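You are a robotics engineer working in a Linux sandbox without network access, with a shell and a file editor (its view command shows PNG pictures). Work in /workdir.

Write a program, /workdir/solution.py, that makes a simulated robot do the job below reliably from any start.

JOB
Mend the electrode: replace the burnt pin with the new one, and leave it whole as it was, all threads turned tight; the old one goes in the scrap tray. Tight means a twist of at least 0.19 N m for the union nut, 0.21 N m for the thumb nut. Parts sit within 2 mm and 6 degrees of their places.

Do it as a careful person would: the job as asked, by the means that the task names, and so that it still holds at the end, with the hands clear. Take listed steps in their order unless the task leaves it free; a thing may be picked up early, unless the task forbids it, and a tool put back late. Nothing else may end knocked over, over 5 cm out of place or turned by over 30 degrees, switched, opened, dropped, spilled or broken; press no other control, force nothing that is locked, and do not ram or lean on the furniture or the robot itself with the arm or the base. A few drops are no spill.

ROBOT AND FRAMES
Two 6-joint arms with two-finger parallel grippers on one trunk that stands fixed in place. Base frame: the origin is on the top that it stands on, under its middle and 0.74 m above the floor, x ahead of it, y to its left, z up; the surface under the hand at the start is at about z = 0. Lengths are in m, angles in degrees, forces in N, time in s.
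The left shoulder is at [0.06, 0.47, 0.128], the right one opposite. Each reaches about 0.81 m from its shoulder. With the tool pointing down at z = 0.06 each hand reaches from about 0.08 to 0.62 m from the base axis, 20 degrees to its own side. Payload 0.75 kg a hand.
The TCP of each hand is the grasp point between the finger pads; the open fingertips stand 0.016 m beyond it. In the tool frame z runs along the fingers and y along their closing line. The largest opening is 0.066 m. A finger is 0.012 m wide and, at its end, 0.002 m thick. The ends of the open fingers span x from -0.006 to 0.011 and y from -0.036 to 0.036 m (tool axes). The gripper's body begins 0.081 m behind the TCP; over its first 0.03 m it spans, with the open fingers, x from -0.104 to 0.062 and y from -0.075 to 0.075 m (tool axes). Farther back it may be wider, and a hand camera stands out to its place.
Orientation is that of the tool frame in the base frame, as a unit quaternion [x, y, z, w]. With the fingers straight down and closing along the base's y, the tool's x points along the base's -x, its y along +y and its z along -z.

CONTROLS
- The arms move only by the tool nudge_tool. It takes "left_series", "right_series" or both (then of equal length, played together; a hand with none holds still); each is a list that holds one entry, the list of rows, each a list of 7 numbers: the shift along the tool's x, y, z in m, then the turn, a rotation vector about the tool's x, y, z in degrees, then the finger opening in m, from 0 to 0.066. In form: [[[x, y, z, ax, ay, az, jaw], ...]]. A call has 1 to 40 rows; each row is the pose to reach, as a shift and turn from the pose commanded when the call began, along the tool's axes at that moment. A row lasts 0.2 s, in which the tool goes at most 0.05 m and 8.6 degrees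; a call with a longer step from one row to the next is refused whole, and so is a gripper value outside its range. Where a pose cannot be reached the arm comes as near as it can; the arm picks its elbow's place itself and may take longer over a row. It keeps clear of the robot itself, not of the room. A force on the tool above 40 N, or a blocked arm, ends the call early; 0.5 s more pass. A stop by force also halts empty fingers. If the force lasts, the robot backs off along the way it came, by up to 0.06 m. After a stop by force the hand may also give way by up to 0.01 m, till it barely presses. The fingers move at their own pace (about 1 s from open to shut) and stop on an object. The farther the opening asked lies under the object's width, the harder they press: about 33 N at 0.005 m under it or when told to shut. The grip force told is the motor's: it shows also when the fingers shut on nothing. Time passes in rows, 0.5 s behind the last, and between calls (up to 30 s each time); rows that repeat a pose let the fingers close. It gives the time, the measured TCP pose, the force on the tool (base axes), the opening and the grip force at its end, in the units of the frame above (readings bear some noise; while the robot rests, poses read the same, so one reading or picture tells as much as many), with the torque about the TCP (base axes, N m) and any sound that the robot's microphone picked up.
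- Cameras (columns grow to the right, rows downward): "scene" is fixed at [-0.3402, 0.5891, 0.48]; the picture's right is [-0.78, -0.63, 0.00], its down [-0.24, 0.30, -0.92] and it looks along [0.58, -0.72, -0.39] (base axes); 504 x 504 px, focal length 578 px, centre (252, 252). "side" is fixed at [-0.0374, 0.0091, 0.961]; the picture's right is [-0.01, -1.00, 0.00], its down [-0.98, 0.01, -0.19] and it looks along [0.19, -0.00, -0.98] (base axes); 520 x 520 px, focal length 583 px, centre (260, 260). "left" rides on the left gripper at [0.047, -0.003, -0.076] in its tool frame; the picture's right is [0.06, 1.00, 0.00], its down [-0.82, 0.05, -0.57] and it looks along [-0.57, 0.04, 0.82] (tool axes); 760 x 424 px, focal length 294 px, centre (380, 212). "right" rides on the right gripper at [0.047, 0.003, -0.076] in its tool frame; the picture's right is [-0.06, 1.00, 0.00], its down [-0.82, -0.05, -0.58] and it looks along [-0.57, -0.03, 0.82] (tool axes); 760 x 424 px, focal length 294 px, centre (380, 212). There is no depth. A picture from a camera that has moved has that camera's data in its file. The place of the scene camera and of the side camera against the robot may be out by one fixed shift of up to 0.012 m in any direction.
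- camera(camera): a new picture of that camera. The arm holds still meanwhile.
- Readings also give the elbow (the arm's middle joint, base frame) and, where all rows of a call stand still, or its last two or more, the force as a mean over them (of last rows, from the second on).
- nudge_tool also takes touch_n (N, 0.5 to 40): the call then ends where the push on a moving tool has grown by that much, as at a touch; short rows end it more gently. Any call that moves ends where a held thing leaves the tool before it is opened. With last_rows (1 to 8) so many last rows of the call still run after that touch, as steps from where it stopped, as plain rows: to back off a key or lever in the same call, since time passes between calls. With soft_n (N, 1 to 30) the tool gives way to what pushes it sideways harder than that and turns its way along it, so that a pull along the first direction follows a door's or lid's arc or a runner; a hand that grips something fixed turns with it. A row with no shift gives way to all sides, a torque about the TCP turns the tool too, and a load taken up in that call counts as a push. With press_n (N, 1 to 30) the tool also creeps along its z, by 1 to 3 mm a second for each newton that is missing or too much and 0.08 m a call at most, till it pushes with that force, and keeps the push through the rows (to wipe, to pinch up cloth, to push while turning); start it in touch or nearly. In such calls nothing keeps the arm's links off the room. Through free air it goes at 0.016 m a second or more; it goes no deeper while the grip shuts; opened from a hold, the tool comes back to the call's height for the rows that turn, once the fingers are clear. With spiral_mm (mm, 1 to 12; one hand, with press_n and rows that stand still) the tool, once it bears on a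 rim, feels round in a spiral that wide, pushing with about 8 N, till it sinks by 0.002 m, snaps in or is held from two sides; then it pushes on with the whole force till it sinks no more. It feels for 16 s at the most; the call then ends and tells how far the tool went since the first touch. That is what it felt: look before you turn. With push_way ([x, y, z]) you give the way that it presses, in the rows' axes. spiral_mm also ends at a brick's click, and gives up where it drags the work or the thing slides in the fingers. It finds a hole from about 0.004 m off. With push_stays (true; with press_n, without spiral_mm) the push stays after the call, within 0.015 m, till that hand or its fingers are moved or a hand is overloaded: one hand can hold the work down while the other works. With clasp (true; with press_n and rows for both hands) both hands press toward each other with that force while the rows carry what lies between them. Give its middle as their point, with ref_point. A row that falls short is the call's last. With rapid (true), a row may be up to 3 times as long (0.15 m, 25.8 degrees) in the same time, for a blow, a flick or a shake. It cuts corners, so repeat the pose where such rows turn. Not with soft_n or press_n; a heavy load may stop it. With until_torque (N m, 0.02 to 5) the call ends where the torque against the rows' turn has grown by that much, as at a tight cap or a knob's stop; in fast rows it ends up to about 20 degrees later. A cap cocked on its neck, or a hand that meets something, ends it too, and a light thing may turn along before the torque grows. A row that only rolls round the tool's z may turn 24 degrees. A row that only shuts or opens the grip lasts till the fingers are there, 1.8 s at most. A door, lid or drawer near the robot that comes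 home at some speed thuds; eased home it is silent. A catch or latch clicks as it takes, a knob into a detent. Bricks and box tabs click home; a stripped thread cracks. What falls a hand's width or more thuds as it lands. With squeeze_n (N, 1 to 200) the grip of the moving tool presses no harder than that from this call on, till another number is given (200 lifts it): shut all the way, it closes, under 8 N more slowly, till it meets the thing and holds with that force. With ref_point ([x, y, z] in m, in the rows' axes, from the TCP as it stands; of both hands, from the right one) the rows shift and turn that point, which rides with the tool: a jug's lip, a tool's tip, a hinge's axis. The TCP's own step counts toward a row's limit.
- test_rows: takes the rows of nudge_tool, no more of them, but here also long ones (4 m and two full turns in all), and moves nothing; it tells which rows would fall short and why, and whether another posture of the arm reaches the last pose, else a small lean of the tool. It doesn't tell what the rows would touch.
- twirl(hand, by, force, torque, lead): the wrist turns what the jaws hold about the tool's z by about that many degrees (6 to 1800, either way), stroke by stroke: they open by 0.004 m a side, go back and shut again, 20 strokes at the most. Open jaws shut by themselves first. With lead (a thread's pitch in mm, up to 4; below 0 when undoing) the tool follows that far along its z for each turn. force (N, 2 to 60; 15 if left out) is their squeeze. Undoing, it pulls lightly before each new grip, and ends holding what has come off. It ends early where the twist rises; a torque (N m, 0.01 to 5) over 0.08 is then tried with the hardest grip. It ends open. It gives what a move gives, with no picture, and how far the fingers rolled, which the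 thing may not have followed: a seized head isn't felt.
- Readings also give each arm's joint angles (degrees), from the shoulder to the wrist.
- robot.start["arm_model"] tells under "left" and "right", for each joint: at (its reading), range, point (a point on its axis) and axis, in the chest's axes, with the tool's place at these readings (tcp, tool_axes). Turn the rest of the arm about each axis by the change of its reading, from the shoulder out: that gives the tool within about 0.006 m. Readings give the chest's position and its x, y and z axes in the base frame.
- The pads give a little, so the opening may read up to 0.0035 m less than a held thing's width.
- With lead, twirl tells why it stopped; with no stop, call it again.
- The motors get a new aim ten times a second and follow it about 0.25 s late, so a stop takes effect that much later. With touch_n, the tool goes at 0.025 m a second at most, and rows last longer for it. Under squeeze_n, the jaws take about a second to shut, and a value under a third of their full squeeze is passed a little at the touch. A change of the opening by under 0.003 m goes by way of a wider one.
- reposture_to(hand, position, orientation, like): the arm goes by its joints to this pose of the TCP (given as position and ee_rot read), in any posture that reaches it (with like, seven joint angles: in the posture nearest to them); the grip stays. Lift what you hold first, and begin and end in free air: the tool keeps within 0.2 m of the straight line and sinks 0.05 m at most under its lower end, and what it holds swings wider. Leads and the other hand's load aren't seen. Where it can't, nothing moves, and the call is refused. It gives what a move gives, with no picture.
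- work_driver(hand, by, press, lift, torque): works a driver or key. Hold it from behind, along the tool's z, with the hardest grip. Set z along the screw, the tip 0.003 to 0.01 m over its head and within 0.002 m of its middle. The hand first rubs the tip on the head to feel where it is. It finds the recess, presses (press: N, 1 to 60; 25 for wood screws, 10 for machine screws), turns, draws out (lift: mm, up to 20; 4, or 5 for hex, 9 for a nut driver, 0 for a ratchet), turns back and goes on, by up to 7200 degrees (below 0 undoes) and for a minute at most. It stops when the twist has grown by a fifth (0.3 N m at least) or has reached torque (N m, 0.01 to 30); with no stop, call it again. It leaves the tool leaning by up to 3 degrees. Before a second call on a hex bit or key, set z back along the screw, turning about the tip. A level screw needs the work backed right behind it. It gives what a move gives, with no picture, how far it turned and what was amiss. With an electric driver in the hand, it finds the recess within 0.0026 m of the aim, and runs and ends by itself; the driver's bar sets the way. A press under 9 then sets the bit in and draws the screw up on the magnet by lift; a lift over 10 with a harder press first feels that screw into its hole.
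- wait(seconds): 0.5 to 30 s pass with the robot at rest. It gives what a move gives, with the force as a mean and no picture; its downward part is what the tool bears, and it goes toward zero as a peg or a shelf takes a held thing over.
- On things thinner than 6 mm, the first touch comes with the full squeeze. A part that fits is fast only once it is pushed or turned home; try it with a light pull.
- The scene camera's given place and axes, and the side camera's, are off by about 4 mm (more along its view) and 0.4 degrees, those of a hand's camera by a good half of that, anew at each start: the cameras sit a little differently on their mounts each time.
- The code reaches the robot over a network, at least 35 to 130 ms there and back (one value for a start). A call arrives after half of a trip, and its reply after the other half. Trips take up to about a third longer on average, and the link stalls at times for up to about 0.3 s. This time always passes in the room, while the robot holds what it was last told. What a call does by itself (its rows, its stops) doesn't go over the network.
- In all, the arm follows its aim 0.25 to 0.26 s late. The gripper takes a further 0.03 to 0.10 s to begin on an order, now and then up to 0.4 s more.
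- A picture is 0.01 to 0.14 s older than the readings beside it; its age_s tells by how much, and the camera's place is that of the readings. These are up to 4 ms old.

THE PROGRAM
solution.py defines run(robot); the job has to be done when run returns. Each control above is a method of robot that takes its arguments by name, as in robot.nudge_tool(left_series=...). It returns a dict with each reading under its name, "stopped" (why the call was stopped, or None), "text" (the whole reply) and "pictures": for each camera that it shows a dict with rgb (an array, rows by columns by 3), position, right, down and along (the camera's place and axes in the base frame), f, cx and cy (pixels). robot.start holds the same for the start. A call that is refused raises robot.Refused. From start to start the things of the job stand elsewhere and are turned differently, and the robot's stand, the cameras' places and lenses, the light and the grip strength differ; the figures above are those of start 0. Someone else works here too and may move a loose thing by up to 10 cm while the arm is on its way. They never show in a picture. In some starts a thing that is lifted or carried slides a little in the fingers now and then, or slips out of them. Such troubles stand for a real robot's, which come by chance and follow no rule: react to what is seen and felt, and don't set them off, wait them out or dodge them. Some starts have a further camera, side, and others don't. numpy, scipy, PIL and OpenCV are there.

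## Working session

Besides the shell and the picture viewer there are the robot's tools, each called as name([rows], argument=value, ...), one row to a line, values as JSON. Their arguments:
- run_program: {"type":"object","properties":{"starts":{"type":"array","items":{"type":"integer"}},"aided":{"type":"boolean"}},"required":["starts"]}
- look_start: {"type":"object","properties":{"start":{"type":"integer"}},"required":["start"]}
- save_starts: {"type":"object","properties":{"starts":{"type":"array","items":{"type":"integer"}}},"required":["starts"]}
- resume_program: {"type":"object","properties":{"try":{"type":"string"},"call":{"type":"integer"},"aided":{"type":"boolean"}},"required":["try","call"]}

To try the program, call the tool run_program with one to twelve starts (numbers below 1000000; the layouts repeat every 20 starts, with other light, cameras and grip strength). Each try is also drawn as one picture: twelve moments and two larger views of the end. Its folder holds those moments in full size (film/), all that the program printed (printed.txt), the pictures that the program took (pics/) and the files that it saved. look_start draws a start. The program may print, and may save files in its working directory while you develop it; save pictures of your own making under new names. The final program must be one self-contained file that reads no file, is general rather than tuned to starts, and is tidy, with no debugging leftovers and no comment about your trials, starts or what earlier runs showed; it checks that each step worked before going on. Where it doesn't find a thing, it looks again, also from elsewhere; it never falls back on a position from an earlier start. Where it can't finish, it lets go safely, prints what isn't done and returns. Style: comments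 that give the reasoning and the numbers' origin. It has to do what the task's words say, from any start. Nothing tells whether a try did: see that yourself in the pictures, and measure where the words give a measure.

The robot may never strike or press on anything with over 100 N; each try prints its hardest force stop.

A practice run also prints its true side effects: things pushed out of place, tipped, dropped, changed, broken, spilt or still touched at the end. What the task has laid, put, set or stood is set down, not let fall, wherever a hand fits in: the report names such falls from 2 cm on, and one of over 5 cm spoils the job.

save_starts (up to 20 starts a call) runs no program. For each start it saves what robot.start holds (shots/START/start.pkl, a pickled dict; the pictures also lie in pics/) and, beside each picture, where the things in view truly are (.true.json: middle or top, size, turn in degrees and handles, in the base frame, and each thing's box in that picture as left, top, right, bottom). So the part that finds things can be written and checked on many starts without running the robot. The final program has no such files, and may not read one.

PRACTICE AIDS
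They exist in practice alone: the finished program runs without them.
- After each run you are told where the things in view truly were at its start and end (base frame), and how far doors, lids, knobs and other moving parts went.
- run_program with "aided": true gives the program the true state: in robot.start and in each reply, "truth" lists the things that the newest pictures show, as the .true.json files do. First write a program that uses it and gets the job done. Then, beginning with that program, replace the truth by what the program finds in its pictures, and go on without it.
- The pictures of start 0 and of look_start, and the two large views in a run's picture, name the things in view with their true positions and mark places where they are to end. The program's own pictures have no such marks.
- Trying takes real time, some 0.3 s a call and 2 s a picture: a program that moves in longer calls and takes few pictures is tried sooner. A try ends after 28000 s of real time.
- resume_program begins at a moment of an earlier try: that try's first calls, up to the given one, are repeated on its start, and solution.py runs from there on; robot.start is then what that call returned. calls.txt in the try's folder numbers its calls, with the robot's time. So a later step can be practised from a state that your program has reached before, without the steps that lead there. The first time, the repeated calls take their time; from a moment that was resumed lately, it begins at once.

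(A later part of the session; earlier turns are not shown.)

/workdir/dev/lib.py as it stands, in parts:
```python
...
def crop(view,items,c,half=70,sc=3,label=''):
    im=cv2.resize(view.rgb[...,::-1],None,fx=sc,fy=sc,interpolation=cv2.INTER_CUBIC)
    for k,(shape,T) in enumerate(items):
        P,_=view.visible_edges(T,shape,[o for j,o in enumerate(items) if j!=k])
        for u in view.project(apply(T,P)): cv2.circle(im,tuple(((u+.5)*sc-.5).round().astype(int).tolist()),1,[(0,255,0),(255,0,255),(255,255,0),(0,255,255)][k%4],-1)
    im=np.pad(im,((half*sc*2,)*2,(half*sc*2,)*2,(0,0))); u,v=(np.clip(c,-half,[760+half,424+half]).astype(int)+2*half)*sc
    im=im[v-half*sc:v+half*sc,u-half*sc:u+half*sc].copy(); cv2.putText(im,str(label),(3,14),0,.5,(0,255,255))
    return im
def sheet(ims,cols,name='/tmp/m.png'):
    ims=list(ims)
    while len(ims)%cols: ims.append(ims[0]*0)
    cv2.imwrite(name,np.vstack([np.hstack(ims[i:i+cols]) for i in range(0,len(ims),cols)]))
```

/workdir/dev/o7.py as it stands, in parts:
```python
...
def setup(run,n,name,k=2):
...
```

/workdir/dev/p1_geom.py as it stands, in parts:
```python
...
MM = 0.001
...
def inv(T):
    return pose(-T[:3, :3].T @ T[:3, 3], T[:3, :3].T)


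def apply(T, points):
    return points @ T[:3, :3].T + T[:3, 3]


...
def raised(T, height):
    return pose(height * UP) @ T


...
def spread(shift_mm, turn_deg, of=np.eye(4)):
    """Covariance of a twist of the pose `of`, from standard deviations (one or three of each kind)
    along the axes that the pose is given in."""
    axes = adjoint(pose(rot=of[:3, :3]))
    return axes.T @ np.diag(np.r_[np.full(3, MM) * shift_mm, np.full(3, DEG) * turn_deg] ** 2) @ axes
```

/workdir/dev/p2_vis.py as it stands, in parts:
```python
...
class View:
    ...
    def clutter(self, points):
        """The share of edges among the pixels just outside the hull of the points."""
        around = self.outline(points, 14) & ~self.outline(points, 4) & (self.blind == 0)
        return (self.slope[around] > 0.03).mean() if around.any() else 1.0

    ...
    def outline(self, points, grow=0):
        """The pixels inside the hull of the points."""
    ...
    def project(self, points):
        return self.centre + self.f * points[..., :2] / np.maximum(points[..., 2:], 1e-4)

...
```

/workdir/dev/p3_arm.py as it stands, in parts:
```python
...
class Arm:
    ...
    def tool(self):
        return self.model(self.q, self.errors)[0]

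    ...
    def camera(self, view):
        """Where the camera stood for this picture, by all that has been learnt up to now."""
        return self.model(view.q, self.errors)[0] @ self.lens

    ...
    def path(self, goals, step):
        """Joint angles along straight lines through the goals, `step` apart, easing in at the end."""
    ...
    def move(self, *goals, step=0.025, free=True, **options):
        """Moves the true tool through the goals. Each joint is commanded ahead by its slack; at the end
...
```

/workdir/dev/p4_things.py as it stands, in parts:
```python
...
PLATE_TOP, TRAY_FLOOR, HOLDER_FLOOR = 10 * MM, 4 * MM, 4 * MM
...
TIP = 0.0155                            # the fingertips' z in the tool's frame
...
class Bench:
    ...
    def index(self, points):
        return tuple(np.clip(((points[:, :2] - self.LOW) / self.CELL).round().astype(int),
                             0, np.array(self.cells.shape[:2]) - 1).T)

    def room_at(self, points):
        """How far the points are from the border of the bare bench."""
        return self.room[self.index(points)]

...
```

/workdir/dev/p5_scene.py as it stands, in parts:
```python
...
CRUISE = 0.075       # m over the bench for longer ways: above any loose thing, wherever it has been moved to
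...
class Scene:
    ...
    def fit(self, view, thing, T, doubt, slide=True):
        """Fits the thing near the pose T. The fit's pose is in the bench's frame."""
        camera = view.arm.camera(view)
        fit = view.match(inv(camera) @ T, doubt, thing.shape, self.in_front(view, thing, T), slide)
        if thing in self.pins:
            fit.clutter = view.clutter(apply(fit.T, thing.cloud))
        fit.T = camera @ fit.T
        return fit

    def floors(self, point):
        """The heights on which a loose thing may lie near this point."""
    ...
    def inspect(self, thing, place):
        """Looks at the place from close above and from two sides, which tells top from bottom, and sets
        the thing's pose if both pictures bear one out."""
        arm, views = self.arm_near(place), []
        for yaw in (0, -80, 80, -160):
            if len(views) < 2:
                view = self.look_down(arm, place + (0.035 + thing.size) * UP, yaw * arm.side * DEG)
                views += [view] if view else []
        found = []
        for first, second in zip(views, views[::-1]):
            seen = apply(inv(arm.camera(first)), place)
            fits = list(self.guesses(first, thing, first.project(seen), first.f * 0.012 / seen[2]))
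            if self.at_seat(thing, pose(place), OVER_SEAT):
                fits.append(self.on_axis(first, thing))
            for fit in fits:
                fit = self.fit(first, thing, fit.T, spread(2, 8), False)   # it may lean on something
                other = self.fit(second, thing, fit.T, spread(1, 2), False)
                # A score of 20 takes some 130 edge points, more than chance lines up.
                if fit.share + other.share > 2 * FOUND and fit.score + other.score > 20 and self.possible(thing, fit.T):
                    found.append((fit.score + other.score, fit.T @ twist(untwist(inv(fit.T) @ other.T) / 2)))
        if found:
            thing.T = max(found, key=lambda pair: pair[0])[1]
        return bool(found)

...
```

```bash
cd /workdir; sed -n 260,500p dev/p6_job.py; cat dev/hooks.py dev/t_drop.py dev/t_pin.py dev/dbg.py dev/o6.py dev/o7.py dev/o9.py dev/lib.py
```

```text
    def put(self, arm, T, entry, within):
        """Brings the part to T, straight down from `entry` above it, where it is lined up to `within`, and
        lets go. Tells whether it got there; if not, it is still held."""
        part = arm.holding
        tool = self.hold_for(arm, part, T, arm.in_hand)
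        if tool is not None:
            self.travel(arm, raised(tool, entry))
            self.check_hold(self.look(arm))
            tool = self.hold_for(arm, part, T, arm.in_hand)
        if tool is None:
            return False
        if arm.miss(tool)[1] > 8 * DEG:
            self.travel(arm, raised(tool, entry))
        arm.settle(raised(tool, entry), within)
        if not self.lower(arm, tool):
            return False
        self.release(arm)
        return True

    def release(self, arm):
        part, arm.holding = arm.holding, None
        part.T = arm.tool @ arm.in_hand
        arm.set_jaw(part.jaw)

    def withdraw(self, arm):
        arm.move(raised(arm.tool, 0.04), step=0.01)

    def put_aside(self, arm):
        """Sets the held part on free bench. A place where it meets something is kept clear of from then on."""
        for _ in range(3):
            T = self.place_for(arm)
            done = self.put(arm, T, 0.012, 2 * MM)
            self.withdraw(arm)
            if done:
                return
            self.things.append(Thing('something', [Solid(0, 28, 15, '', hollow=True)], T=pose(T[:3, 3] * [1, 1, 0])))
        raise Trouble(f'the {arm.holding.name} cannot be set down')

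    # ---- threads

    def stroke(self, arm):
        """The range of the last joint through which the hand can roll here, clear of the trunk and the leaflet."""
        points = np.vstack([apply(self.trunk.T, self.trunk.cloud), self.bench.cloud])
        ends = []
        for way in (-1, 1):
            angle = 0
            while abs(arm.rolled + angle + way * 3 * DEG) < 166 * DEG and hand_gaps(
                    arm.tool @ upright([0, 0, 0], angle + way * 3 * DEG), WIDE_OPEN, points)[1] > MARGIN:
                angle += way * 3 * DEG
            ends.append(arm.rolled + angle)
        if ends[1] - ends[0] < np.pi / 2:
            raise Trouble('the hand has no room to turn')
        return ends

    def centre(self, arm, nut, turns, within=0.8 * MM, offset=0.0):
        """Sets the open fingers round the nut as it stands so many turns above its seat."""
        height = nut.grip + nut.pitch * np.clip(turns, 0, nut.turns_on)
        arm.settle(fingers_down((self.jig.T @ nut.seat)[:3, 3] + height * UP, yaw_of(arm.tool)) @ pose([-offset, 0, 0]),
                   within)

    def unscrew(self, arm, nut):
        """Undoes the nut, stroke by stroke, till it follows a light pull. Ends holding it."""
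        loosely, start = nut.width + 0.007, arm.rolled
        low, high = self.stroke(arm)
        for more in (0, 0.9, 0.9, 0.9):
            goal = max(nut.turns_on + 0.4, nut.undone + more)
            while nut.undone < goal - 0.01:
                angle = min(high - low, (goal - nut.undone) * 2 * np.pi)
                arm.roll(low + angle - arm.rolled, loosely)
                self.centre(arm, nut, nut.undone, 1.2 * MM)
                arm.roll(-angle, 0, nut.pitch * angle / (2 * np.pi))
                if arm.opening < nut.width - 0.0045:
                    raise Trouble(f'the fingers missed the {nut.name}')
                nut.undone += angle / (2 * np.pi)
            arm.roll(start - arm.rolled, loosely)
            self.centre(arm, nut, nut.turns_on, offset=PAD[0])
            nut.T = self.jig.T @ nut.loose
            self.close_on(arm, nut)
            # The soft arm may trail by 6 mm, so a free nut rises by at least half of this.
            held = arm.tool
            arm.move(raised(held, 0.012), step=SLOW, free=False, touch_n=20)
            if arm.tool[2, 3] > held[2, 3] + 0.005:
                return
            arm.move(held, free=False)
            arm.holding = None
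        raise Trouble(f'the {nut.name} does not come off')

    def screw_on(self, arm, nut):
        """Runs the nut down till the twist rises, then tightens it in small steps."""
        loosely, turns, idle = nut.width + 0.007, 0, []
        low, high = self.stroke(arm)
        angle = high - low
        # The thread may take up to one turn to catch. Strokes that can reach the seat go at half the speed,
        # since a stop takes effect 0.25 s late.
        while turns < nut.turns_on + 2.5:
            arm.roll(low - arm.rolled, loosely)
            self.centre(arm, nut, nut.turns_on - max(turns - 0.5, 0), 1.2 * MM)
            turns += angle / (2 * np.pi)
            nut.undone = max(nut.turns_on - turns, 0)
            if not arm.roll(angle, 0, -nut.pitch * angle / (2 * np.pi), until_torque=0.1,
                            rate=(23 if turns < nut.turns_on - 0.3 else 12) * DEG):
                turns -= (high - arm.rolled) / (2 * np.pi)
                if turns > nut.turns_on - 0.6:
                    break
            else:
                idle.append(arm.torque)
        else:
            raise Trouble(f'the {nut.name} does not run down')
        self.tighten(arm, nut, max(np.median(idle), 0) if idle else 0.05, (low + high) / 2)

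    def tighten(self, arm, nut, idle, middle):
        """The twist is the wrist's torque less that of free running. It is brought 0.1 N m above what is asked,
        five times the reading's noise. It grows by about 0.017 N m a degree."""
        for _ in range(3):
            arm.roll(middle - 30 * DEG - arm.rolled, nut.width + 0.007)
            self.centre(arm, nut, 0, offset=PAD[0])   # off the pads' middle, the nut walks out under this load
            arm.set_jaw(0)
            twists = [0.0]
            while arm.rolled < middle + 30 * DEG and np.mean(twists[-2:]) < nut.tight + 0.1:
                arm.roll(np.clip((nut.tight + 0.1 - twists[-1]) / 0.035, 1.5, 5) * DEG, 0, hold=2)
                twists.append(arm.torque - idle)
            arm.set_jaw(nut.jaw)
            if max(np.convolve(twists, [0.5, 0.5], 'valid')) > nut.tight + 0.06:
                return
        raise Trouble(f'the {nut.name} does not come tight')

    # ---- the steps

    def lay_aside(self, part):
        arm = self.take(part, -self.tray_side * 0.02)
        self.put_aside(arm)
        self.locate(part)

    def scrap(self, pin):
        """Stands the pin in the tray, and looks at both afterwards. One that fell in is set down anew."""
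        if pin.astray or not self.in_tray(pin):
            self.locate(self.tray)
            arm = self.take(pin, self.tray_side * 0.09)
            if not self.put(arm, upright(self.tray.T[:3, 3] * [1, 1, 0] + TRAY_FLOOR * UP), 0.03, 2 * MM):
                raise Trouble(f'the {pin.name} does not go down into the tray')
            self.withdraw(arm)
        self.locate(self.tray)
        self.locate(pin)
        if not self.in_tray(pin):
            raise Trouble(f'the {pin.name} is not in the tray')

    def in_tray(self, pin):
        return (np.abs(apply(inv(self.tray.T) @ pin.T, pin.cloud))[:, :2] < self.tray.high[:2]).all()

    def install(self, part):
        arm = self.take(part)
        T = self.jig.T @ part.loose
        for _ in range(3):
            if self.put(arm, T, part.free + 0.004 - T[2, 3], 0.4 * MM):
                break
            if self.at_seat(part, arm.tool @ arm.in_hand, ON_AXIS):
                self.draw_off(arm)
        else:
            raise Trouble(f'the {part.name} does not go down into its place')
        if part.pitch:
            part.undone = part.turns_on
            self.screw_on(arm, part)
        self.withdraw(arm)
        part.T = self.jig.T @ part.seat
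        view = self.hover(arm, part)
        if not (view and self.seated(view, part)):
            part.astray = True
            raise Trouble(f'the {part.name} is not on its seat')

    def free_hand(self, arm):
        """After trouble: a part still held is left on the jig if it is caught there, else set on the bench."""
        part = arm.holding
        if part:
            part.T = arm.tool @ arm.in_hand
            caught = self.at_seat(part, within=ON_AXIS) and part.T[2, 3] < part.free - 0.003
            if arm.opening > 0.003 and not caught:
                try:
                    return self.put_aside(arm)
                except Slipped:
                    part.T = arm.tool @ arm.in_hand
                except Trouble:   # with no better place, it goes down where it is
                    arm.move(raised(arm.tool, -apply(arm.tool @ arm.in_hand, part.cloud)[:, 2].min()),
                             step=SLOW, free=False, touch_n=12)
            self.release(arm)
            part.astray = True
        elif arm.jaw == 0:
            arm.set_jaw(arm.opening + 0.01)
        self.withdraw(arm)

    def do(self, step, part):
        for _ in range(5):
            try:
                return step(part)
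            except Trouble as trouble:
                print(f'{trouble}; trying again')
                if self.busy:
                    self.free_hand(self.busy)
        raise Trouble(f'gave up on the {part.name}')

    def steps(self):
        """Off from the top down, on again in the reverse order. The first step makes sure of the new pin
        before anything is taken apart, and the last is a check of the tray."""
        self.tray_side = np.sign((self.tray.place - self.jig.place)[1])
        nuts = sorted(self.thumb_nuts, key=lambda nut: -self.tray_side * nut.place[1])
        covers = [*nuts, self.guard, self.union_nut, self.face, self.sleeve]
        return [(self.locate, self.new_pin), *((self.lay_aside, part) for part in covers), (self.scrap, self.old_pin),
                *((self.install, part) for part in [self.new_pin, *covers[::-1]]), (self.scrap, self.old_pin)]

    def leave(self):
        """Lets go of whatever is still held, and takes the hand away from the work."""
        arm = self.busy
        if arm:
            if arm.holding or arm.jaw == 0:
                self.free_hand(arm)
            self.rest(arm)


def run(robot):
    job, steps = Job(robot), None
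    try:
        job.survey()
        steps = job.steps()
        while steps:
            job.do(*steps[0])
            steps.pop(0)
        print('The electrode is mended, and the burnt pin is in the scrap tray.')
    except Exception as trouble:   # whatever it was, the hand has to let go and leave
        left = ', '.join(f'{step.__name__.replace("_", " ")} {part.name}' for step, part in steps or ())
        print(f'Stopped: {trouble}. Not done: {left or "the whole job"}.')
    try:
        job.leave()
    except Trouble as trouble:
        print(f'The hand could not be taken away: {trouble}.')
G={}
def P(*a): print(G['r'].n,f"{G['r'].clock:.0f}s",*a)
def hook(cls,name,after=None,before=None):
    f=getattr(cls,name)
    def g(s,*a,**k):
        b=before(s,*a,**k) if before else None
        r=f(s,*a,**k)
        if after: after(s,r,b,*a,**k)
        return r
    setattr(cls,name,g)
def base(job):
    # world frame -> true base frame, from the jig's true pose
    if 'jig' not in G: return inv(job.trunk.T)
    y=min((np.pi/2,-np.pi/2),key=lambda y:abs(wrap(y-yaw_of(job.jig.T))))
    return upright([*G['jig'][:2],0],y)@inv(job.jig.T)
def vs(job,thing,T=None):
    T=thing.T if T is None else T
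    p=apply(base(job)@T,thing.middle); t=truth(G['r'],thing.name,p)
    s=f'{thing.name} at {p*1000} tilt {tilt_of(T)/DEG:.1f}'
    if t: s+=f" err {(p-t['centre'])*1000} true tilt {t['tilt']} yaw {t['yaw']}"
    return s
def snap(view):
    job=G['job']; a=view.arm
    open(f'v_{G["r"].n}.pkl','wb').write(dumps(dict(n=G['r'].n,arm=a.name,rgb=view.rgb,f=view.f,q=view.q,opening=view.opening,errors=a.errors,lens=a.lens,camera=a.camera(view),
        things=[(t.name,t.T) for t in job.things],holding=a.holding and job.things.index(a.holding),in_hand=a.in_hand,truth=G['r'].truth,base=base(job) if job.jig.T is not None else None)))
hook(Arm,'look',lambda s,r,b:snap(r))
def keep(s,r,b,*a,**k): G['fit']=r
hook(View,'match',keep)
hook(Scene,'sight',lambda s,r,b,view,*a:P('sight',view.arm.name,f"{G['fit'].share:.2f} {G['fit'].count}",(view.arm.tool-b)[:3,3]*1000),lambda s,view,*a:view.arm.tool)
hook(Scene,'measure',lambda s,r,b,view,thing:P('measure',r,f"{G['fit'].share:.2f} {G['fit'].count}",vs(s,thing),'moved',(thing.T-b)[:3,3]*1000),lambda s,view,thing:thing.T)
hook(Scene,'inspect',lambda s,r,b,thing,place:P('inspect',r,apply(base(s),place)*1000,vs(s,thing) if r else ''))
hook(Scene,'likely_places',None,lambda s,thing,was:P('SEARCH',vs(s,thing,was)))
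hook(Scene,'calibrate',lambda s,r,b,arm:P('calibrated',arm.name,'zero',arm.errors[:6]/DEG,'jig in base',(inv(twist(arm.errors[8:14]))@s.jig.T)[:2,3]*1000,'by trunk',(inv(s.trunk.T)@s.jig.T)[:2,3]*1000))
def ch(s,r,b,view):
    a=view.arm; x=untwist(a.in_hand@pose([0,0,a.holding.belly]) @inv(b@pose([0,0,a.holding.belly])))
    bl=np.array([0,0,a.holding.belly])
    P('hold',f"{G['fit'].share:.2f} {G['fit'].count}",'belly',apply(a.in_hand,bl)*1000,'shift',(apply(a.in_hand,bl)-apply(b,bl))*1000,'turn',x[3:]/DEG,vs(s,a.holding,a.tool@a.in_hand))
hook(Job,'check_hold',ch,lambda s,view:view.arm.in_hand)
hook(Job,'close_on',lambda s,r,b,arm,part:P('closed',arm.name,part.name,round(arm.opening*1000,1),'yaw',round(yaw_of(arm.tool)/DEG),'lean',round(180-tilt_of(arm.tool)/DEG),'belly',apply(arm.in_hand,np.array([0,0,part.belly]))*1000))
hook(Job,'lower',lambda s,r,b,arm,tool:P('lower',r,'entry miss',b*1000,'end miss',arm.miss(tool)[0]*1000,'F',arm.reply[arm.name+'_force']),lambda s,arm,tool:arm.miss(tool)[0][:2])
hook(Scene,'seated',lambda s,r,b,view,part:P('seated',r,f"{G['fit'].share:.2f} {G['fit'].count}",vs(s,part,G['fit'].T)))
hook(Job,'stroke',lambda s,r,b,arm:P('stroke',np.array(r)/DEG))
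def rl(s,r,b,angle,jaw,*a,**k):
    if jaw==0: P('roll',round(angle/DEG,1),'did',round((s.rolled-b)/DEG,1),'T',s.torque,'o',round(s.opening*1000,1),'tool',apply(base(G['job']),s.tool[:3,3])*1000)
hook(Arm,'roll',rl,lambda s,*a,**k:s.rolled)
def run(robot):
    robot=G['r']=Spy(robot); t0=time.time(); out=sys.stdout; sys.stdout=open('dev.txt','w',buffering=1)
    try:
        if RESUME_STATE:
            job,first,jig=restore(robot); G['job']=job
            if jig: G['jig']=jig
        else:
            t=truth(robot,'spatter guard')
            if t: G['jig']=t['centre']
            job=G['job']=Job(robot); job.survey(); first=0; job.plan=[(f.__name__,p) for f,p in job.steps()]
            P('surveyed',vs(job,job.tray),vs(job,job.new_pin))
        main(robot,job,first)
    except Exception: print(traceback.format_exc())
    finally:
        print('real',round(time.time()-t0),'cpu',round(time.process_time()))
        pickle.dump(robot.log,open('log.pkl','wb'))
        sys.stdout.close(); sys.stdout=out; L=open('dev.txt').read().split('\n')
        print(sum('trying again' in l for l in L),'retries;',sum('SEARCH' in l for l in L),'searches;',' | '.join(l[:80] for l in L[-4:] if l))
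def main(robot,job,first):
    for k,(name,part) in enumerate(job.plan):
        if k<first: continue
        checkpoint(robot,(job,k,G.get('jig'))); P('=====',k,name,part.name)
        job.do(getattr(job,name),part)
    job.rest(job.busy); P('DONE')
# dev: drop parts early in a lift
_rng=np.random.default_rng(int(time.time()*1000)%100000); G['drop']=None
_move=Arm.move
def _drop(s):
    G['drop']=None
    P('DROP',vs(G['job'],s.holding,s.tool@s.in_hand))
    s.jaw=0; w=min(s.opening+0.008,0.066)
    s.take(s.robot.nudge_tool(**{s.name+'_series':[[[0,0,0,0,0,0,w]]*2+[[0,0,0,0,0,0,0]]*2]}))
    raise Slipped('dropped '+s.holding.name)
def _mv(s,*goals,**k):
    if G['drop'] and s.holding:
        z=G['z0']+G['drop']; last=s.tool
        for i,g in enumerate(goals):
            if g[2,3]>z:
                sh=np.clip((z-last[2,3])/(g[2,3]-last[2,3]+1e-9),0.05,1)
                _move(s,*goals[:i],last@twist(sh*untwist(inv(last)@g)),**k); _drop(s)
            last=g
    return _move(s,*goals,**k)
Arm.move=_mv
hook(Job,'close_on',lambda s,r,b,arm,part:G.update(z0=arm.tool[2,3]))
hook(Job,'stand_up',lambda s,r,b,arm,part:P('stood',vs(s,part)),lambda s,arm,part:P('STAND_UP',vs(s,part)))
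hook(Job,'drag_out',None,lambda s,arm,part:P('DRAG',vs(s,part)))
def main(robot,job,first):
    for k,(name,part) in enumerate(job.plan):
        if k<first: continue
        checkpoint(robot,(job,k,G.get('jig'))); P('=====',k,name,part.name)
        chance=0.25 if part.name=='thumb nut' else 1 if 'pin' in part.name else 0.6
        G['drop']=_rng.uniform(0.03,0.06) if _rng.random()<chance else None
        job.do(getattr(job,name),part)
    job.leave(); P('DONE')
def main(robot,job,first):
    for k in range(first,2):
        checkpoint(robot,(job,k,G.get('jig'))); P('=====',k)
        G['drop']=_rng.uniform(0.045,0.065)
        def step(part):
            if robot.clock>650: raise RuntimeError('long')
            arm=job.take(part)
            if G['drop']: arm.move(raised(arm.tool,0.07))
            job.put_aside(arm); job.locate(part)
        job.do(step,job.new_pin)
    job.leave(); P('DONE')


import pickle, base64, zlib, time, sys, io, copyreg, traceback, functools
np.set_printoptions(precision=1, suppress=True, linewidth=250)
class Spy:
    """dev only: counts and logs calls"""
    def __init__(s, robot):
        s._r=robot; s.start=robot.start; s.Refused=robot.Refused; s.n=RESUME_CALL; s.log=[]; s.truth=robot.start.get('truth'); s.clock=0
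    def __getattr__(s,name):
        if name.startswith('_'): raise AttributeError(name)
        def f(**k):
            r=getattr(s._r,name)(**k)
            s.n+=1
            s.truth=r.get('truth',s.truth); s.clock=r.get('clock',s.clock)
            s.log.append((s.n,name,k,{a:b for a,b in r.items() if a not in('pictures',)}))
            if r.get('stopped'): print(s.n,'STOPPED',r['stopped'][:90])
            for l in r.get('text','').split('\n'):
                if 'heard' in l or 'short' in l: print(s.n,'TEXT',l[:200])
            return r
        return f
def truth(robot,name,near=None):
    name={'sleeve':'insulating sleeve','electrode face':'copper electrode face'}.get(name,name)
    L=[t for t in robot.truth or [] if t['name']==name and 'centre' in t]
    if not L: return None
    return min(L,key=lambda t:np.linalg.norm(np.array(t['centre'][:2])-near[:2])) if near is not None else L[0]
class _P(pickle.Pickler):
    def persistent_id(s,o):
        if isinstance(o,Spy): return 'spy'
        if isinstance(o,type) and globals().get(o.__name__) is o and o.__module__==Spy.__module__: return 'cls:'+o.__name__
    def reducer_override(s,o):
        if type(o).__module__==Spy.__module__ and not isinstance(o,type) and globals().get(type(o).__name__) is type(o):
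            return (copyreg._reconstructor,(type(o),object,None),o.__dict__)
        return NotImplemented
def dumps(state):
    b=io.BytesIO(); _P(b).dump(state); return zlib.compress(b.getvalue(),1)
def loads(data,robot=None):
    class U(pickle.Unpickler):
        def persistent_load(s,i): return robot if i=='spy' else globals()[i[4:]]
    return U(io.BytesIO(zlib.decompress(data))).load()
def checkpoint(robot,state):
    open(f'ck_{robot.n}.pkl','wb').write(dumps(state)); print('checkpoint',robot.n)
def restore(robot):
    return loads(base64.b64decode(RESUME_STATE),robot)
# offline: every inspect of the given runs again
import sys,re,time; sys.path.insert(0,'/workdir/dev')
from lib import *
from multiprocessing import Pool
def one(a):
    run,n,name,place,old=a
    job,_,_=loads(open(f'/workdir/runs/{run}/ck_15.pkl','rb').read())
    ns=[k for k in vlist(run) if k<=n][-2:]
    views=[]; job.pins=[job.old_pin,job.new_pin]
    for k in ns:
        d=vw(run,k); w=mkview(d); w.arm=[x for x in job.arms if x.name==d['arm']][0]; w.q=d['q']; views.append(w)
    w.arm.errors=d['errors']
    for t,(nm,T) in zip(job.things,d['things']): t.T=T
    thing=[t for t in job.things if t.name==name and t.T is None][0]
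    it=iter(views); job.look_down=lambda *a:next(it)
    t0=time.time(); ok=job.inspect(thing,apply(inv(d['base']),place*MM))
    class R: truth=d['truth']
    s=f'{run} {n} {name} {ok} {time.time()-t0:.1f}s '
    p=apply(d['base'],thing.place) if ok else place*MM
    t=truth(R,name,p)
    if ok: s+=f"tilt {tilt_of(thing.T)/DEG:.0f} "
    if t: s+=f"true {t['tilt']} err {(p-t['centre'])*1000}"
    return s+' | old '+old
jobs=[]
for f in sorted(glob.glob(f'/workdir/runs/{sys.argv[1]}*/dev.txt')):
    for l in open(f):
        m=re.search(r'SEARCH (.*) at',l)
        if m: name=m[1]
        m=re.match(r'(\d+) \d+s inspect (\w+) \[(.*?)\](.*)',l)
        if m:
            o=re.search(r'tilt (\S+)',m[4]); jobs.append((f.split('/')[-2],int(m[1]),name,np.array(m[3].split(),float),o[1] if o else m[2]))
with Pool(2) as p:
    for s in p.map(one,jobs): print(s)
import sys,re,time; sys.path.insert(0,'/workdir/dev')
from lib import *
def setup(run,n,name,k=2):
    job,_,_=loads(open(f'/workdir/runs/{run}/ck_15.pkl','rb').read())
    views=[]; job.pins=[job.old_pin,job.new_pin]
    for j in [j for j in vlist(run) if j<=n][-k:]:
        d=vw(run,j); w=mkview(d); w.arm=[x for x in job.arms if x.name==d['arm']][0]; w.q=d['q']; views.append(w)
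    w.arm.errors=d['errors']
    for t,(nm,T) in zip(job.things,d['things']): t.T=T
    thing=[t for t in job.things if t.name==name and t.T is None][0]
    class R: truth=d['truth']
    return job,views,thing,d,R
if __name__=='__main__':
  for run,n,name,place in [('022_start28',334,'new pin',(-40.4,241.2,7.1)),('022_start37',307,'new pin',(-102.4,148.8,7.1)),('022_start28',309,'new pin',(95.4,159.3,6.5)),('022_start33',309,'new pin',(161.7,-4,33)),('022_start35',286,'burnt pin',(142.7,20.5,6.5))]:
    job,views,thing,d,R=setup(run,n,name); place=apply(inv(d['base']),np.array(place)*MM); t=truth(R,name); print(run,n,t and (t['centre'],t['tilt']))
    for first,second in zip(views,views[::-1]):
        seen = apply(inv(first.arm.camera(first)), place)
        for fit in job.guesses(first, thing, first.project(seen), first.f * 0.012 / seen[2]):
            fit = job.fit(first, thing, fit.T, spread(2, 8), False)
            o = job.fit(second, thing, fit.T, spread(1, 2), False)
            o2 = job.fit(second, thing, fit.T, spread(3, 3), True)
            if fit.share>.45: print('  ',apply(d['base']@fit.T,thing.middle)*1000,round(tilt_of(fit.T)/DEG),f'{fit.share:.2f}/{fit.count} {o.share:.2f}/{o.count} {o2.share:.2f}/{o2.count}',(apply(o2.T,thing.middle)-apply(fit.T,thing.middle))*1000)
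# offline: spot on all high search views where the lost thing is in sight
import sys,re,time; sys.path.insert(0,'/workdir/dev')
from o7 import *
from multiprocessing import Pool
def one(a):
    run,n,name=a
    job,views,thing,d,R=setup(run,n,name,1); t=truth(R,name); t0=time.time()
    if not hasattr(job.bench,'foreign'): job.bench.foreign=np.zeros(job.bench.room.shape,np.uint8)
    fits=list(job.spot(views[0],thing)); e=[np.linalg.norm(apply(d['base']@f.T,thing.middle)-t['centre']) for f in fits]
    uv=views[0].project(apply(inv(d['base']@d['camera']),np.array(t['centre'])))
    return f"{run} {n} {name} {time.time()-t0:.0f}s tilt {t['tilt']} uv {uv.round()} {'HIT' if min(e+[1])<0.015 else 'miss'} "+' '.join(f"[{x*1000:.0f}mm {tilt_of(f.T)/DEG:.0f} {f.share:.2f}/{f.count}]" for x,f in zip(e,fits))
J=[]
for f in sorted(glob.glob(f'/workdir/runs/{sys.argv[1]}*/dev.txt')):
    run=f.split('/')[-2]; seen=[]
    for n in vlist(run):
        if n<=15: continue
        d=vw(run,n); lost=[nm for nm,T in d['things'] if T is None]
        if len(lost)!=1 or d['camera'][2,3]<0.2 or not d['truth']: continue
        class R: truth=d['truth']
        t=truth(R,lost[0])
        if not t: continue
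        w=mkview(d); c=apply(inv(d['base']@d['camera']),np.array(t['centre']))
        key=np.r_[d['camera'][:3,3],t['centre'],d['camera'][:2,0]*.1]
        if w.shows(c[None])[0] and np.hypot(*(np.array(t['centre'])-(d['base']@d['camera'])[:3,3])[:2])<0.2 and all(np.abs(key-k).max()>0.01 for k in seen): J.append((run,n,lost[0])); seen.append(key)
with Pool(2) as p:
    for s in p.map(one,J): print(s)
import pickle,sys,glob
import numpy as np
for f in sorted(glob.glob('/workdir/dev/p[0-9]_*.py')): exec(open(f).read())
RESUME_CALL=0
exec(open('/workdir/dev/dbg.py').read())
def vw(run,n):
    return loads(open(f'/workdir/runs/{run}/v_{n}.pkl','rb').read())
def vlist(run): return sorted(int(f.split('_')[-1][:-4]) for f in glob.glob(f'/workdir/runs/{run}/v_*.pkl'))
def log(run): return pickle.load(open(f'/workdir/runs/{run}/log.pkl','rb'))
def mkview(d):
    w=View(dict(rgb=d['rgb'],f=d['f'],cx=380,cy=212)); w.mask_fingers(inv(d['lens']),d['opening']); return w
def crop(view,items,c,half=70,sc=3,label=''):
    im=cv2.resize(view.rgb[...,::-1],None,fx=sc,fy=sc,interpolation=cv2.INTER_CUBIC)
    for k,(shape,T) in enumerate(items):
        P,_=view.visible_edges(T,shape,[o for j,o in enumerate(items) if j!=k])
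        for u in view.project(apply(T,P)): cv2.circle(im,tuple(((u+.5)*sc-.5).round().astype(int).tolist()),1,[(0,255,0),(255,0,255),(255,255,0),(0,255,255)][k%4],-1)
    im=np.pad(im,((half*sc*2,)*2,(half*sc*2,)*2,(0,0))); u,v=(np.clip(c,-half,[760+half,424+half]).astype(int)+2*half)*sc
    im=im[v-half*sc:v+half*sc,u-half*sc:u+half*sc].copy(); cv2.putText(im,str(label),(3,14),0,.5,(0,255,255))
    return im
def sheet(ims,cols,name='/tmp/m.png'):
    ims=list(ims)
    while len(ims)%cols: ims.append(ims[0]*0)
    cv2.imwrite(name,np.vstack([np.hstack(ims[i:i+cols]) for i in range(0,len(ims),cols)]))
```

```bash
cd /workdir; python3 - <<'E'
import re
p='dev/p5_scene.py'; s=open(p).read()
old="""        if thing in self.pins:
            fit.clutter = view.clutter(apply(fit.T, thing.cloud))
"""
new="""        if thing in self.pins:
            # Bright steel fades into the bench along half of its outline. Where there are few edges
            # round about, the rest can't be chance, so it counts for more.
            fit.share += 0.6 * max(0.3 - view.clutter(apply(fit.T, thing.cloud)), 0)
"""
assert old in s; s=s.replace(old,new)
old="""            for fit in fits:
                fit = self.fit(first, thing, fit.T, spread(2, 8), False)   # it may lean on something
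                other = self.fit(second, thing, fit.T, spread(1, 2), False)
"""
new="""            fits += [self.fit(first, thing, fit.T, spread(2, 8), False) for fit in fits]   # it may lean on something
            for fit in fits:
                other = self.fit(second, thing, fit.T, spread(1, 2), False)
"""
assert old in s; s=s.replace(old,new)
open(p,'w').write(s)
p='dev/p6_job.py'; s=open(p).read()
old="""        arm.move(raised(arm.tool, 0.04), step=0.01)
"""
new="""        \"\"\"Straight up, till the fingers are above what they have let go of.\"\"\"
        arm.move(raised(arm.tool, max(0.04, CRUISE + TIP + 0.005 - arm.tool[2, 3])), step=0.01)
"""
assert old in s; s=s.replace(old,new)
open(p,'w').write(s)
E
time python3 dev/o6.py 024
```

```text
024_start22 38 new pin False 3.9s true 113 err [41.3  1.4 25.7] | old False
024_start22 44 new pin False 1.7s true 113 err [216.2  17.4  -1.7] | old False
024_start22 48 new pin True 5.2s tilt 117 true 113 err [ 27.8 140.3  -0.2] | old 69.9
024_start22 54 new pin False 5.6s true 113 err [ 25.2 134.5  16.5] | old 70.3
024_start22 62 new pin True 1.7s tilt 29 true 113 err [202.8  14.2  18.4] | old False
024_start22 66 new pin True 2.7s tilt 117 true 113 err [ 1.   0.7 -0.3] | old 117.7
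024_start22 83 new pin False 2.7s true 94 err [ 13.7 -29.2  26. ] | old False
024_start22 89 new pin True 2.8s tilt 94 true 94 err [-0.2  1.  -1.3] | old 95.7
024_start22 110 new pin False 2.6s true 94 err [ 18.1 -23.5  26. ] | old False
024_start22 116 new pin False 4.7s true 94 err [ 8.4 73.6 35. ] | old False
024_start22 120 new pin True 3.0s tilt 94 true 94 err [-0.2  1.2 -1. ] | old 93.1
024_start22 138 new pin False 2.7s true 94 err [ 20.1 -26.8  26. ] | old False
024_start22 144 new pin True 2.9s tilt 94 true 94 err [-0.3  1.4 -1.7] | old 91.3
024_start22 163 new pin True 2.8s tilt 1 true 0 err [-1.   1.6  0.4] | old False
024_start22 169 new pin False 5.1s true 0 err [  9.5 119.5 -17.3] | old False
024_start22 175 new pin False 1.8s true 0 err [251.8  22.7 -14.1] | old False
024_start22 179 new pin False 4.8s true 0 err [ 11.3 117.2  -3. ] | old False
024_start22 185 new pin False 1.8s true 0 err [-138.  -223.1  -13.3] | old False
024_start22 191 new pin False 5.1s true 0 err [ 37.7  83.8 -16.9] | old False
024_start22 195 new pin False 4.9s true 0 err [ 81.1  92.8 -26.2] | old False
024_start22 201 new pin False 1.8s true 0 err [269.8  28.9 -27.8] | old False
024_start22 205 new pin False 1.8s true 0 err [257.1  40.2 -14.7] | old False
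024_start22 209 new pin False 5.3s true 0 err [101.9  94.7  -0.1] | old False
024_start22 217 new pin False 2.9s true 0 err [ -3.3  36.  -26.9] | old False
024_start22 223 new pin False 1.6s true 0 err [292.6  -3.2 -14. ] | old False
024_start22 227 new pin False 1.6s true 0 err [301.9  -4.9 -27.3] | old False
024_start22 231 new pin True 1.8s tilt 32 true 0 err [280.2  -1.   -2.6] | old False
024_start22 239 new pin False 2.9s true 0 err [  0.8 -26.5 -26.6] | old False
024_start22 248 new pin False 5.4s true 0 err [ 38.6 170.8  -3.7] | old False
024_start22 253 new pin False 5.4s true 0 err [ 41.7 162.4 -13.2] | old False
024_start25 36 new pin False 5.0s true 113 err [-3.8 45.  25.7] | old False
024_start25 42 new pin True 4.7s tilt 115 true 113 err [-0.3 -0.   0.2] | old 114.3
024_start25 61 new pin False 3.0s true 94 err [11.6 22.5 26. ] | old False
024_start25 67 new pin True 3.2s tilt 96 true 94 err [-0.4 -1.  -3. ] | old 96.3
024_start25 78 new pin False 2.8s true 94 err [29.8 21.8 26. ] | old False
024_start25 84 new pin True 2.9s tilt 95 true 94 err [-1.  -1.3 -1.9] | old 98.1
024_start25 96 new pin True 2.7s tilt 93 true 94 err [-4.1 -0.9  2.5] | old 93.1
024_start25 114 new pin False 2.8s true 94 err [15.6 29.9 26. ] | old False
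024_start25 120 new pin True 3.0s tilt 96 true 94 err [-1.4 -0.5 -2.7] | old 96.0
024_start25 132 new pin False 2.9s true 94 err [31.8 19.9 26. ] | old False
024_start25 138 new pin True 3.1s tilt 97 true 94 err [-2.  -0.8 -2.8] | old 95.6
024_start25 162 new pin False 2.8s true 94 err [28.4 14.3 26. ] | old False
024_start25 168 new pin True 4.0s tilt 95 true 94 err [-1.8 -1.1 -1.3] | old 92.5
024_start25 190 new pin False 3.6s true 94 err [10.4 24.6 26. ] | old False
024_start25 196 new pin True 3.8s tilt 96 true 94 err [-0.7 -1.4 -3. ] | old 95.9
024_start25 208 new pin False 2.8s true 94 err [31.8 21.  26. ] | old False
024_start25 214 new pin True 3.0s tilt 95 true 94 err [-1.6 -1.1 -2. ] | old 96.0
024_start25 227 new pin False 2.9s true 94 err [ 5.9 29.7 27. ] | old False
024_start25 233 new pin True 3.1s tilt 97 true 94 err [-0.7 -1.  -2. ] | old 95.6
024_start25 246 new pin False 2.9s true 94 err [19.6 27.  27. ] | old False
024_start25 252 new pin True 2.9s tilt 97 true 94 err [-0.8 -1.1 -2.1] | old 95.7
024_start25 265 new pin True 2.7s tilt 93 true 94 err [-4.7  0.1  2.2] | old 93.2
024_start25 282 new pin False 2.7s true 94 err [15.1 32.2 26. ] | old False
024_start25 288 new pin True 2.9s tilt 95 true 94 err [-1.5 -0.8 -2.3] | old 96.7
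024_start25 310 new pin False 2.9s true 94 err [14.9 25.8 26. ] | old False
024_start25 316 new pin True 3.2s tilt 96 true 94 err [-0.7 -0.6 -2.5] | old 96.4
024_start32 37 new pin True 5.1s tilt 1 true 0 err [ 0.5  0.8 11.2] | old 1.0
024_start32 68 new pin False 3.5s true 94 err [ 3.8 37.4 26. ] | old False
024_start32 74 new pin True 3.4s tilt 94 true 94 err [ 1.7 -0.9 -1.2] | old 98.5
024_start32 87 new pin False 3.1s true 94 err [-9.7 31.6 27. ] | old 91.3
024_start32 95 new pin True 3.3s tilt 86 true 94 err [-0.4 -1.8  3.7] | old 98.4
024_start32 101 new pin False 5.5s true 94 err [-30.7 -71.5 109.1] | old False
024_start32 105 new pin False 5.3s true 94 err [ 29.6 -64.8  37.6] | old False
024_start32 111 new pin False 5.2s true 94 err [-50.6 -92.9  23.9] | old False
024_start32 115 new pin False 5.3s true 94 err [-49.2 -67.2  26.8] | old False
024_start32 119 new pin True 5.8s tilt 85 true 94 err [ 39.3 -99.6  15.3] | old False
024_start32 123 new pin False 5.0s true 94 err [ 11.3 -63.7  18.6] | old False
024_start32 129 new pin False 6.1s true 94 err [-28.  -69.1   7.9] | old False
024_start32 139 new pin False 5.1s true 94 err [-30.6 -53.3  13.1] | old False
024_start32 143 new pin False 5.0s true 94 err [ 14.9 -53.   12.7] | old False
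024_start32 147 new pin False 4.4s true 94 err [   7.6 -103.5   27.4] | old False
024_start32 153 new pin False 3.5s true 94 err [-211.1   98.3    0.9] | old False
024_start32 157 new pin False 1.8s true 94 err [-193.7  266.1   12.2] | old False
024_start32 164 new pin False 5.5s true 94 err [ -26.1 -200.2   82.6] | old False
024_start32 176 new pin False 4.6s true 94 err [  32.9 -234.8   36.6] | old False
024_start32 180 new pin False 5.6s true 94 err [ -47.4 -232.6   26.7] | old False
024_start32 184 new pin False 7.2s true 94 err [  41.9 -200.5    7.9] | old False
024_start32 188 new pin False 5.0s true 94 err [ -54.7 -200.4    8.4] | old False
024_start32 196 new pin True 2.9s tilt 91 true 94 err [-1.4  8.9  2. ] | old 91.0
024_start32 204 new pin False 5.3s true 94 err [-31.1 -69.3 109.2] | old False
024_start32 208 new pin True 3.1s tilt 94 true 94 err [-0.5  0.1 -0.4] | old 93.3
024_start32 226 new pin False 2.2s true 94 err [29.6  1.7 26. ] | old False
024_start32 232 new pin True 2.8s tilt 94 true 94 err [ 0.   1.6 -1.1] | old 93.7
024_start32 253 new pin False 2.2s true 94 err [ 24.8 -28.4  26. ] | old False
024_start32 259 new pin True 2.4s tilt 96 true 94 err [ 2.3 -0.9 -3.3] | old 95.1
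024_start32 280 new pin True 2.2s tilt 0 true 0 err [ 1.2 -0.5  0.1] | old 0.3
024_start33 37 new pin False 4.2s true 94 err [  -7.1 -100.6   32.7] | old False
024_start33 43 new pin True 5.1s tilt 94 true 94 err [ 0.2  0.2 -1.3] | old 94.0
024_start33 55 new pin True 4.2s tilt 94 true 94 err [ 0.2 -0.6 -0.8] | old 93.6
024_start33 67 new pin False 3.2s true 94 err [-19.8  -4.2  27. ] | old False
024_start33 73 new pin True 3.2s tilt 94 true 94 err [ 0.2  0.6 -0.6] | old 93.5
024_start33 96 new pin False 2.7s true 94 err [ 22.1 -26.4  26. ] | old False
024_start33 102 new pin True 2.9s tilt 90 true 94 err [-1.5  0.3  0.8] | old 90.6
024_start33 109 new pin False 5.5s true 94 err [ 76.2 170.6  17.1] | old False
024_start33 116 new pin False 5.7s true 94 err [ 50.   60.1 108.1] | old False
024_start33 120 new pin False 6.1s true 94 err [67.5 97.1 33.7] | old False
024_start33 124 new pin True 3.3s tilt 95 true 94 err [-1.3  0.3 -1.4] | old 102.9
024_start33 132 new pin False 1.9s true 94 err [-110.8 -258.3   12.7] | old False
024_start33 138 new pin False 2.0s true 94 err [ 161.9 -131.3   13.2] | old False
024_start33 142 new pin False 2.0s true 94 err [ 164.4 -149.     6.4] | old False
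024_start33 148 new pin False 5.3s true 94 err [113.8  57.5  36.4] | old False
024_start33 152 new pin True 5.9s tilt 67 true 94 err [125.2  88.7  13. ] | old False
024_start33 156 new pin False 1.9s true 94 err [ 160.7 -132.1   23.9] | old False
024_start33 162 new pin False 5.9s true 94 err [ 60.9 125.1  26.8] | old False
024_start33 168 new pin False 1.6s true 94 err [ 193.1 -157.3   12.2] | old False
024_start33 172 new pin False 1.6s true 94 err [ 199.1 -153.5   -1.9] | old False
024_start33 179 new pin False 5.6s true 94 err [ 47.5 200.4 107.5] | old False
024_start33 183 new pin False 6.0s true 94 err [108.9 192.4   8.5] | old False
024_start33 190 new pin False 3.8s true 94 err [165.7 -52.6  13.3] | old False
024_start33 194 new pin False 2.6s true 94 err [185.3 -28.9  -1.4] | old False
024_start33 198 new pin False 4.5s true 94 err [50.1 40.6 14.7] | old False
024_start33 206 new pin False 5.9s true 94 err [ 55.1 137.6  23.2] | old False
024_start33 210 new pin False 5.9s true 94 err [ 58.5 131.9  12.3] | old False
real	3m37.650s
user	6m56.856s
sys	0m3.221s
```

```bash
cd /workdir; cat > dev/o11.py <<'E'
import sys,re,time; sys.path.insert(0,'/workdir/dev')
from o7 import *
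ims=[]
for run,n in [('024_start22',48),('024_start22',62),('024_start22',231),('024_start32',119),('024_start33',152),('024_start32',95),('024_start22',66),('024_start22',163)]:
    l=[l for l in open(f'/workdir/runs/{run}/dev.txt') if l.startswith(f'{n} ') and 'inspect' in l][0]
    place=np.array(re.search(r'\[(.*?)\]',l)[1].split(),float)*MM
    job,views,thing,d,R=setup(run,n,'new pin')
    it=iter(views); job.look_down=lambda *a:next(it)
    ok=job.inspect(thing,apply(inv(d['base']),place))
    for w in views:
        T=inv(w.arm.camera(w))@thing.T
        f=job.fit(w,thing,thing.T,spread(1,2),False)
        ims.append(crop(w,[(thing.shape,T)],w.project(apply(T,thing.middle)),80,2,f'{run[-2:]} {n} {f.share:.2f}/{f.count} cl {w.clutter(apply(T,thing.cloud)):.2f}'))
sheet(ims,4)
E
python3 dev/o11.py
```

```text
(no output)
```

View /tmp/m.png

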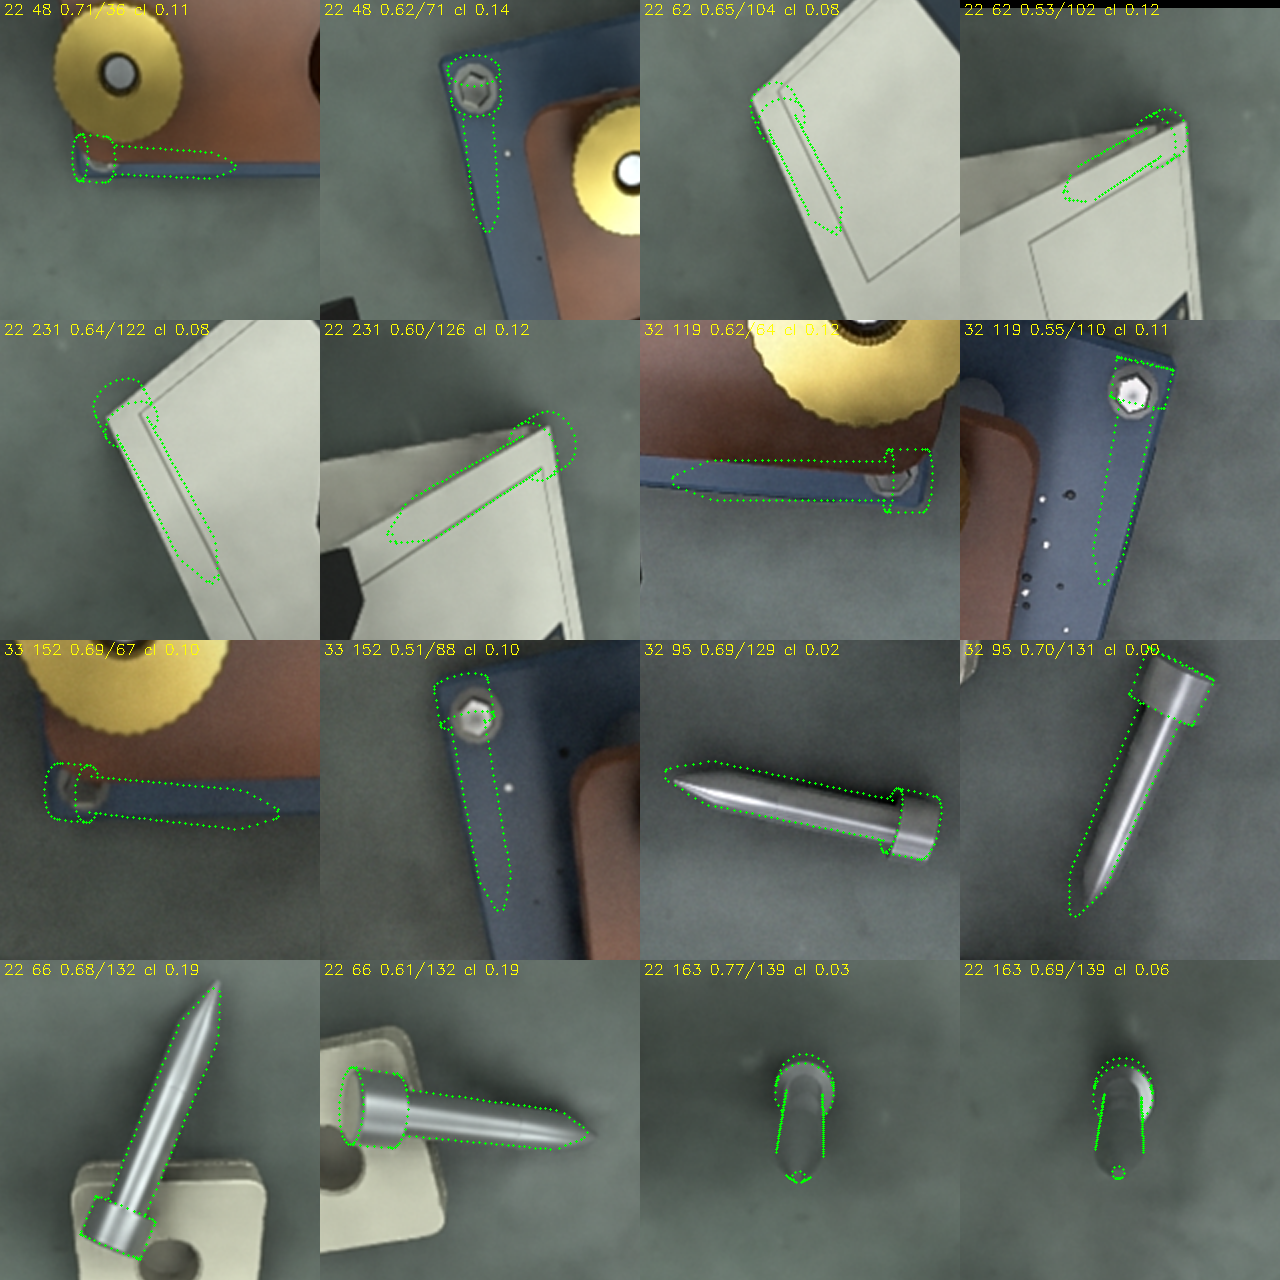

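```bash
cd /workdir; python3 - <<'E'
p='dev/p5_scene.py'; s=open(p).read()
old=s[s.index("        if thing in self.pins:\n            # Bright steel"):s.index("        fit.T = camera @ fit.T\n")]
new="""        place = apply(T, thing.middle)
        if thing in self.pins and PLATE_TOP not in self.floors(place) and self.bench.room_at(place[None])[0] > 0.01:
            # Bright steel fades into the grey bench along half of its outline. Where there are few edges
            # round about, the rest can't be chance, so it counts for more.
            fit.share += 0.6 * max(0.3 - view.clutter(apply(fit.T, thing.cloud)), 0)
"""
s=s.replace(old,new)
open(p,'w').write(s)
E
time python3 dev/o6.py 024 | grep -v "pin False.*old False"
```

```text
024_start22 48 new pin False 5.5s true 113 err [ -1.3 144.7  82.9] | old 69.9
024_start22 54 new pin False 5.6s true 113 err [ 25.2 134.5  16.5] | old 70.3
024_start22 66 new pin True 2.9s tilt 117 true 113 err [ 1.   0.7 -0.3] | old 117.7
024_start22 89 new pin True 3.3s tilt 94 true 94 err [-0.2  1.  -1.3] | old 95.7
024_start22 120 new pin True 3.3s tilt 94 true 94 err [-0.2  1.2 -1. ] | old 93.1
024_start22 144 new pin True 3.2s tilt 94 true 94 err [-0.3  1.4 -1.7] | old 91.3
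024_start22 163 new pin True 2.9s tilt 1 true 0 err [-1.   1.6  0.4] | old False
024_start25 42 new pin True 4.4s tilt 115 true 113 err [-0.3 -0.   0.2] | old 114.3
024_start25 67 new pin True 3.1s tilt 96 true 94 err [-0.4 -1.  -3. ] | old 96.3
024_start25 84 new pin True 3.1s tilt 95 true 94 err [-1.  -1.3 -1.9] | old 98.1
024_start25 96 new pin True 2.9s tilt 93 true 94 err [-4.1 -0.9  2.5] | old 93.1
024_start25 120 new pin True 3.2s tilt 96 true 94 err [-1.4 -0.5 -2.7] | old 96.0
024_start25 138 new pin True 3.2s tilt 97 true 94 err [-2.  -0.8 -2.8] | old 95.6
024_start25 168 new pin True 3.3s tilt 95 true 94 err [-1.8 -1.1 -1.3] | old 92.5
024_start25 196 new pin True 3.2s tilt 96 true 94 err [-0.7 -1.4 -3. ] | old 95.9
024_start25 214 new pin True 3.0s tilt 95 true 94 err [-1.6 -1.1 -2. ] | old 96.0
024_start25 233 new pin True 3.1s tilt 97 true 94 err [-0.7 -1.  -2. ] | old 95.6
024_start25 252 new pin True 3.2s tilt 97 true 94 err [-0.8 -1.1 -2.1] | old 95.7
024_start25 265 new pin True 3.0s tilt 93 true 94 err [-4.7  0.1  2.2] | old 93.2
024_start25 288 new pin True 3.3s tilt 95 true 94 err [-1.5 -0.8 -2.3] | old 96.7
024_start25 316 new pin True 3.2s tilt 96 true 94 err [-0.7 -0.6 -2.5] | old 96.4
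024_start32 37 new pin True 5.2s tilt 1 true 0 err [ 0.5  0.8 11.2] | old 1.0
024_start32 74 new pin True 3.3s tilt 94 true 94 err [ 1.7 -0.9 -1.2] | old 98.5
024_start32 87 new pin False 2.9s true 94 err [-9.7 31.6 27. ] | old 91.3
024_start32 95 new pin True 3.1s tilt 86 true 94 err [-0.4 -1.8  3.7] | old 98.4
024_start32 196 new pin True 2.7s tilt 91 true 94 err [-1.4  8.9  2. ] | old 91.0
024_start32 208 new pin True 3.0s tilt 94 true 94 err [-0.5  0.1 -0.4] | old 93.3
024_start32 232 new pin True 2.8s tilt 94 true 94 err [ 0.   1.6 -1.1] | old 93.7
024_start32 259 new pin True 2.3s tilt 96 true 94 err [ 2.3 -0.9 -3.3] | old 95.1
024_start32 280 new pin True 2.1s tilt 0 true 0 err [ 1.2 -0.5  0.1] | old 0.3
024_start33 43 new pin True 5.0s tilt 94 true 94 err [ 0.2  0.2 -1.3] | old 94.0
024_start33 55 new pin True 4.3s tilt 94 true 94 err [ 0.2 -0.6 -0.8] | old 93.6
024_start33 73 new pin True 3.5s tilt 94 true 94 err [ 0.2  0.6 -0.6] | old 93.5
024_start33 102 new pin True 3.2s tilt 90 true 94 err [-1.5  0.3  0.8] | old 90.6
024_start33 124 new pin True 3.1s tilt 95 true 94 err [-1.3  0.3 -1.4] | old 102.9
real	3m38.388s
user	7m3.888s
sys	0m3.392s
```

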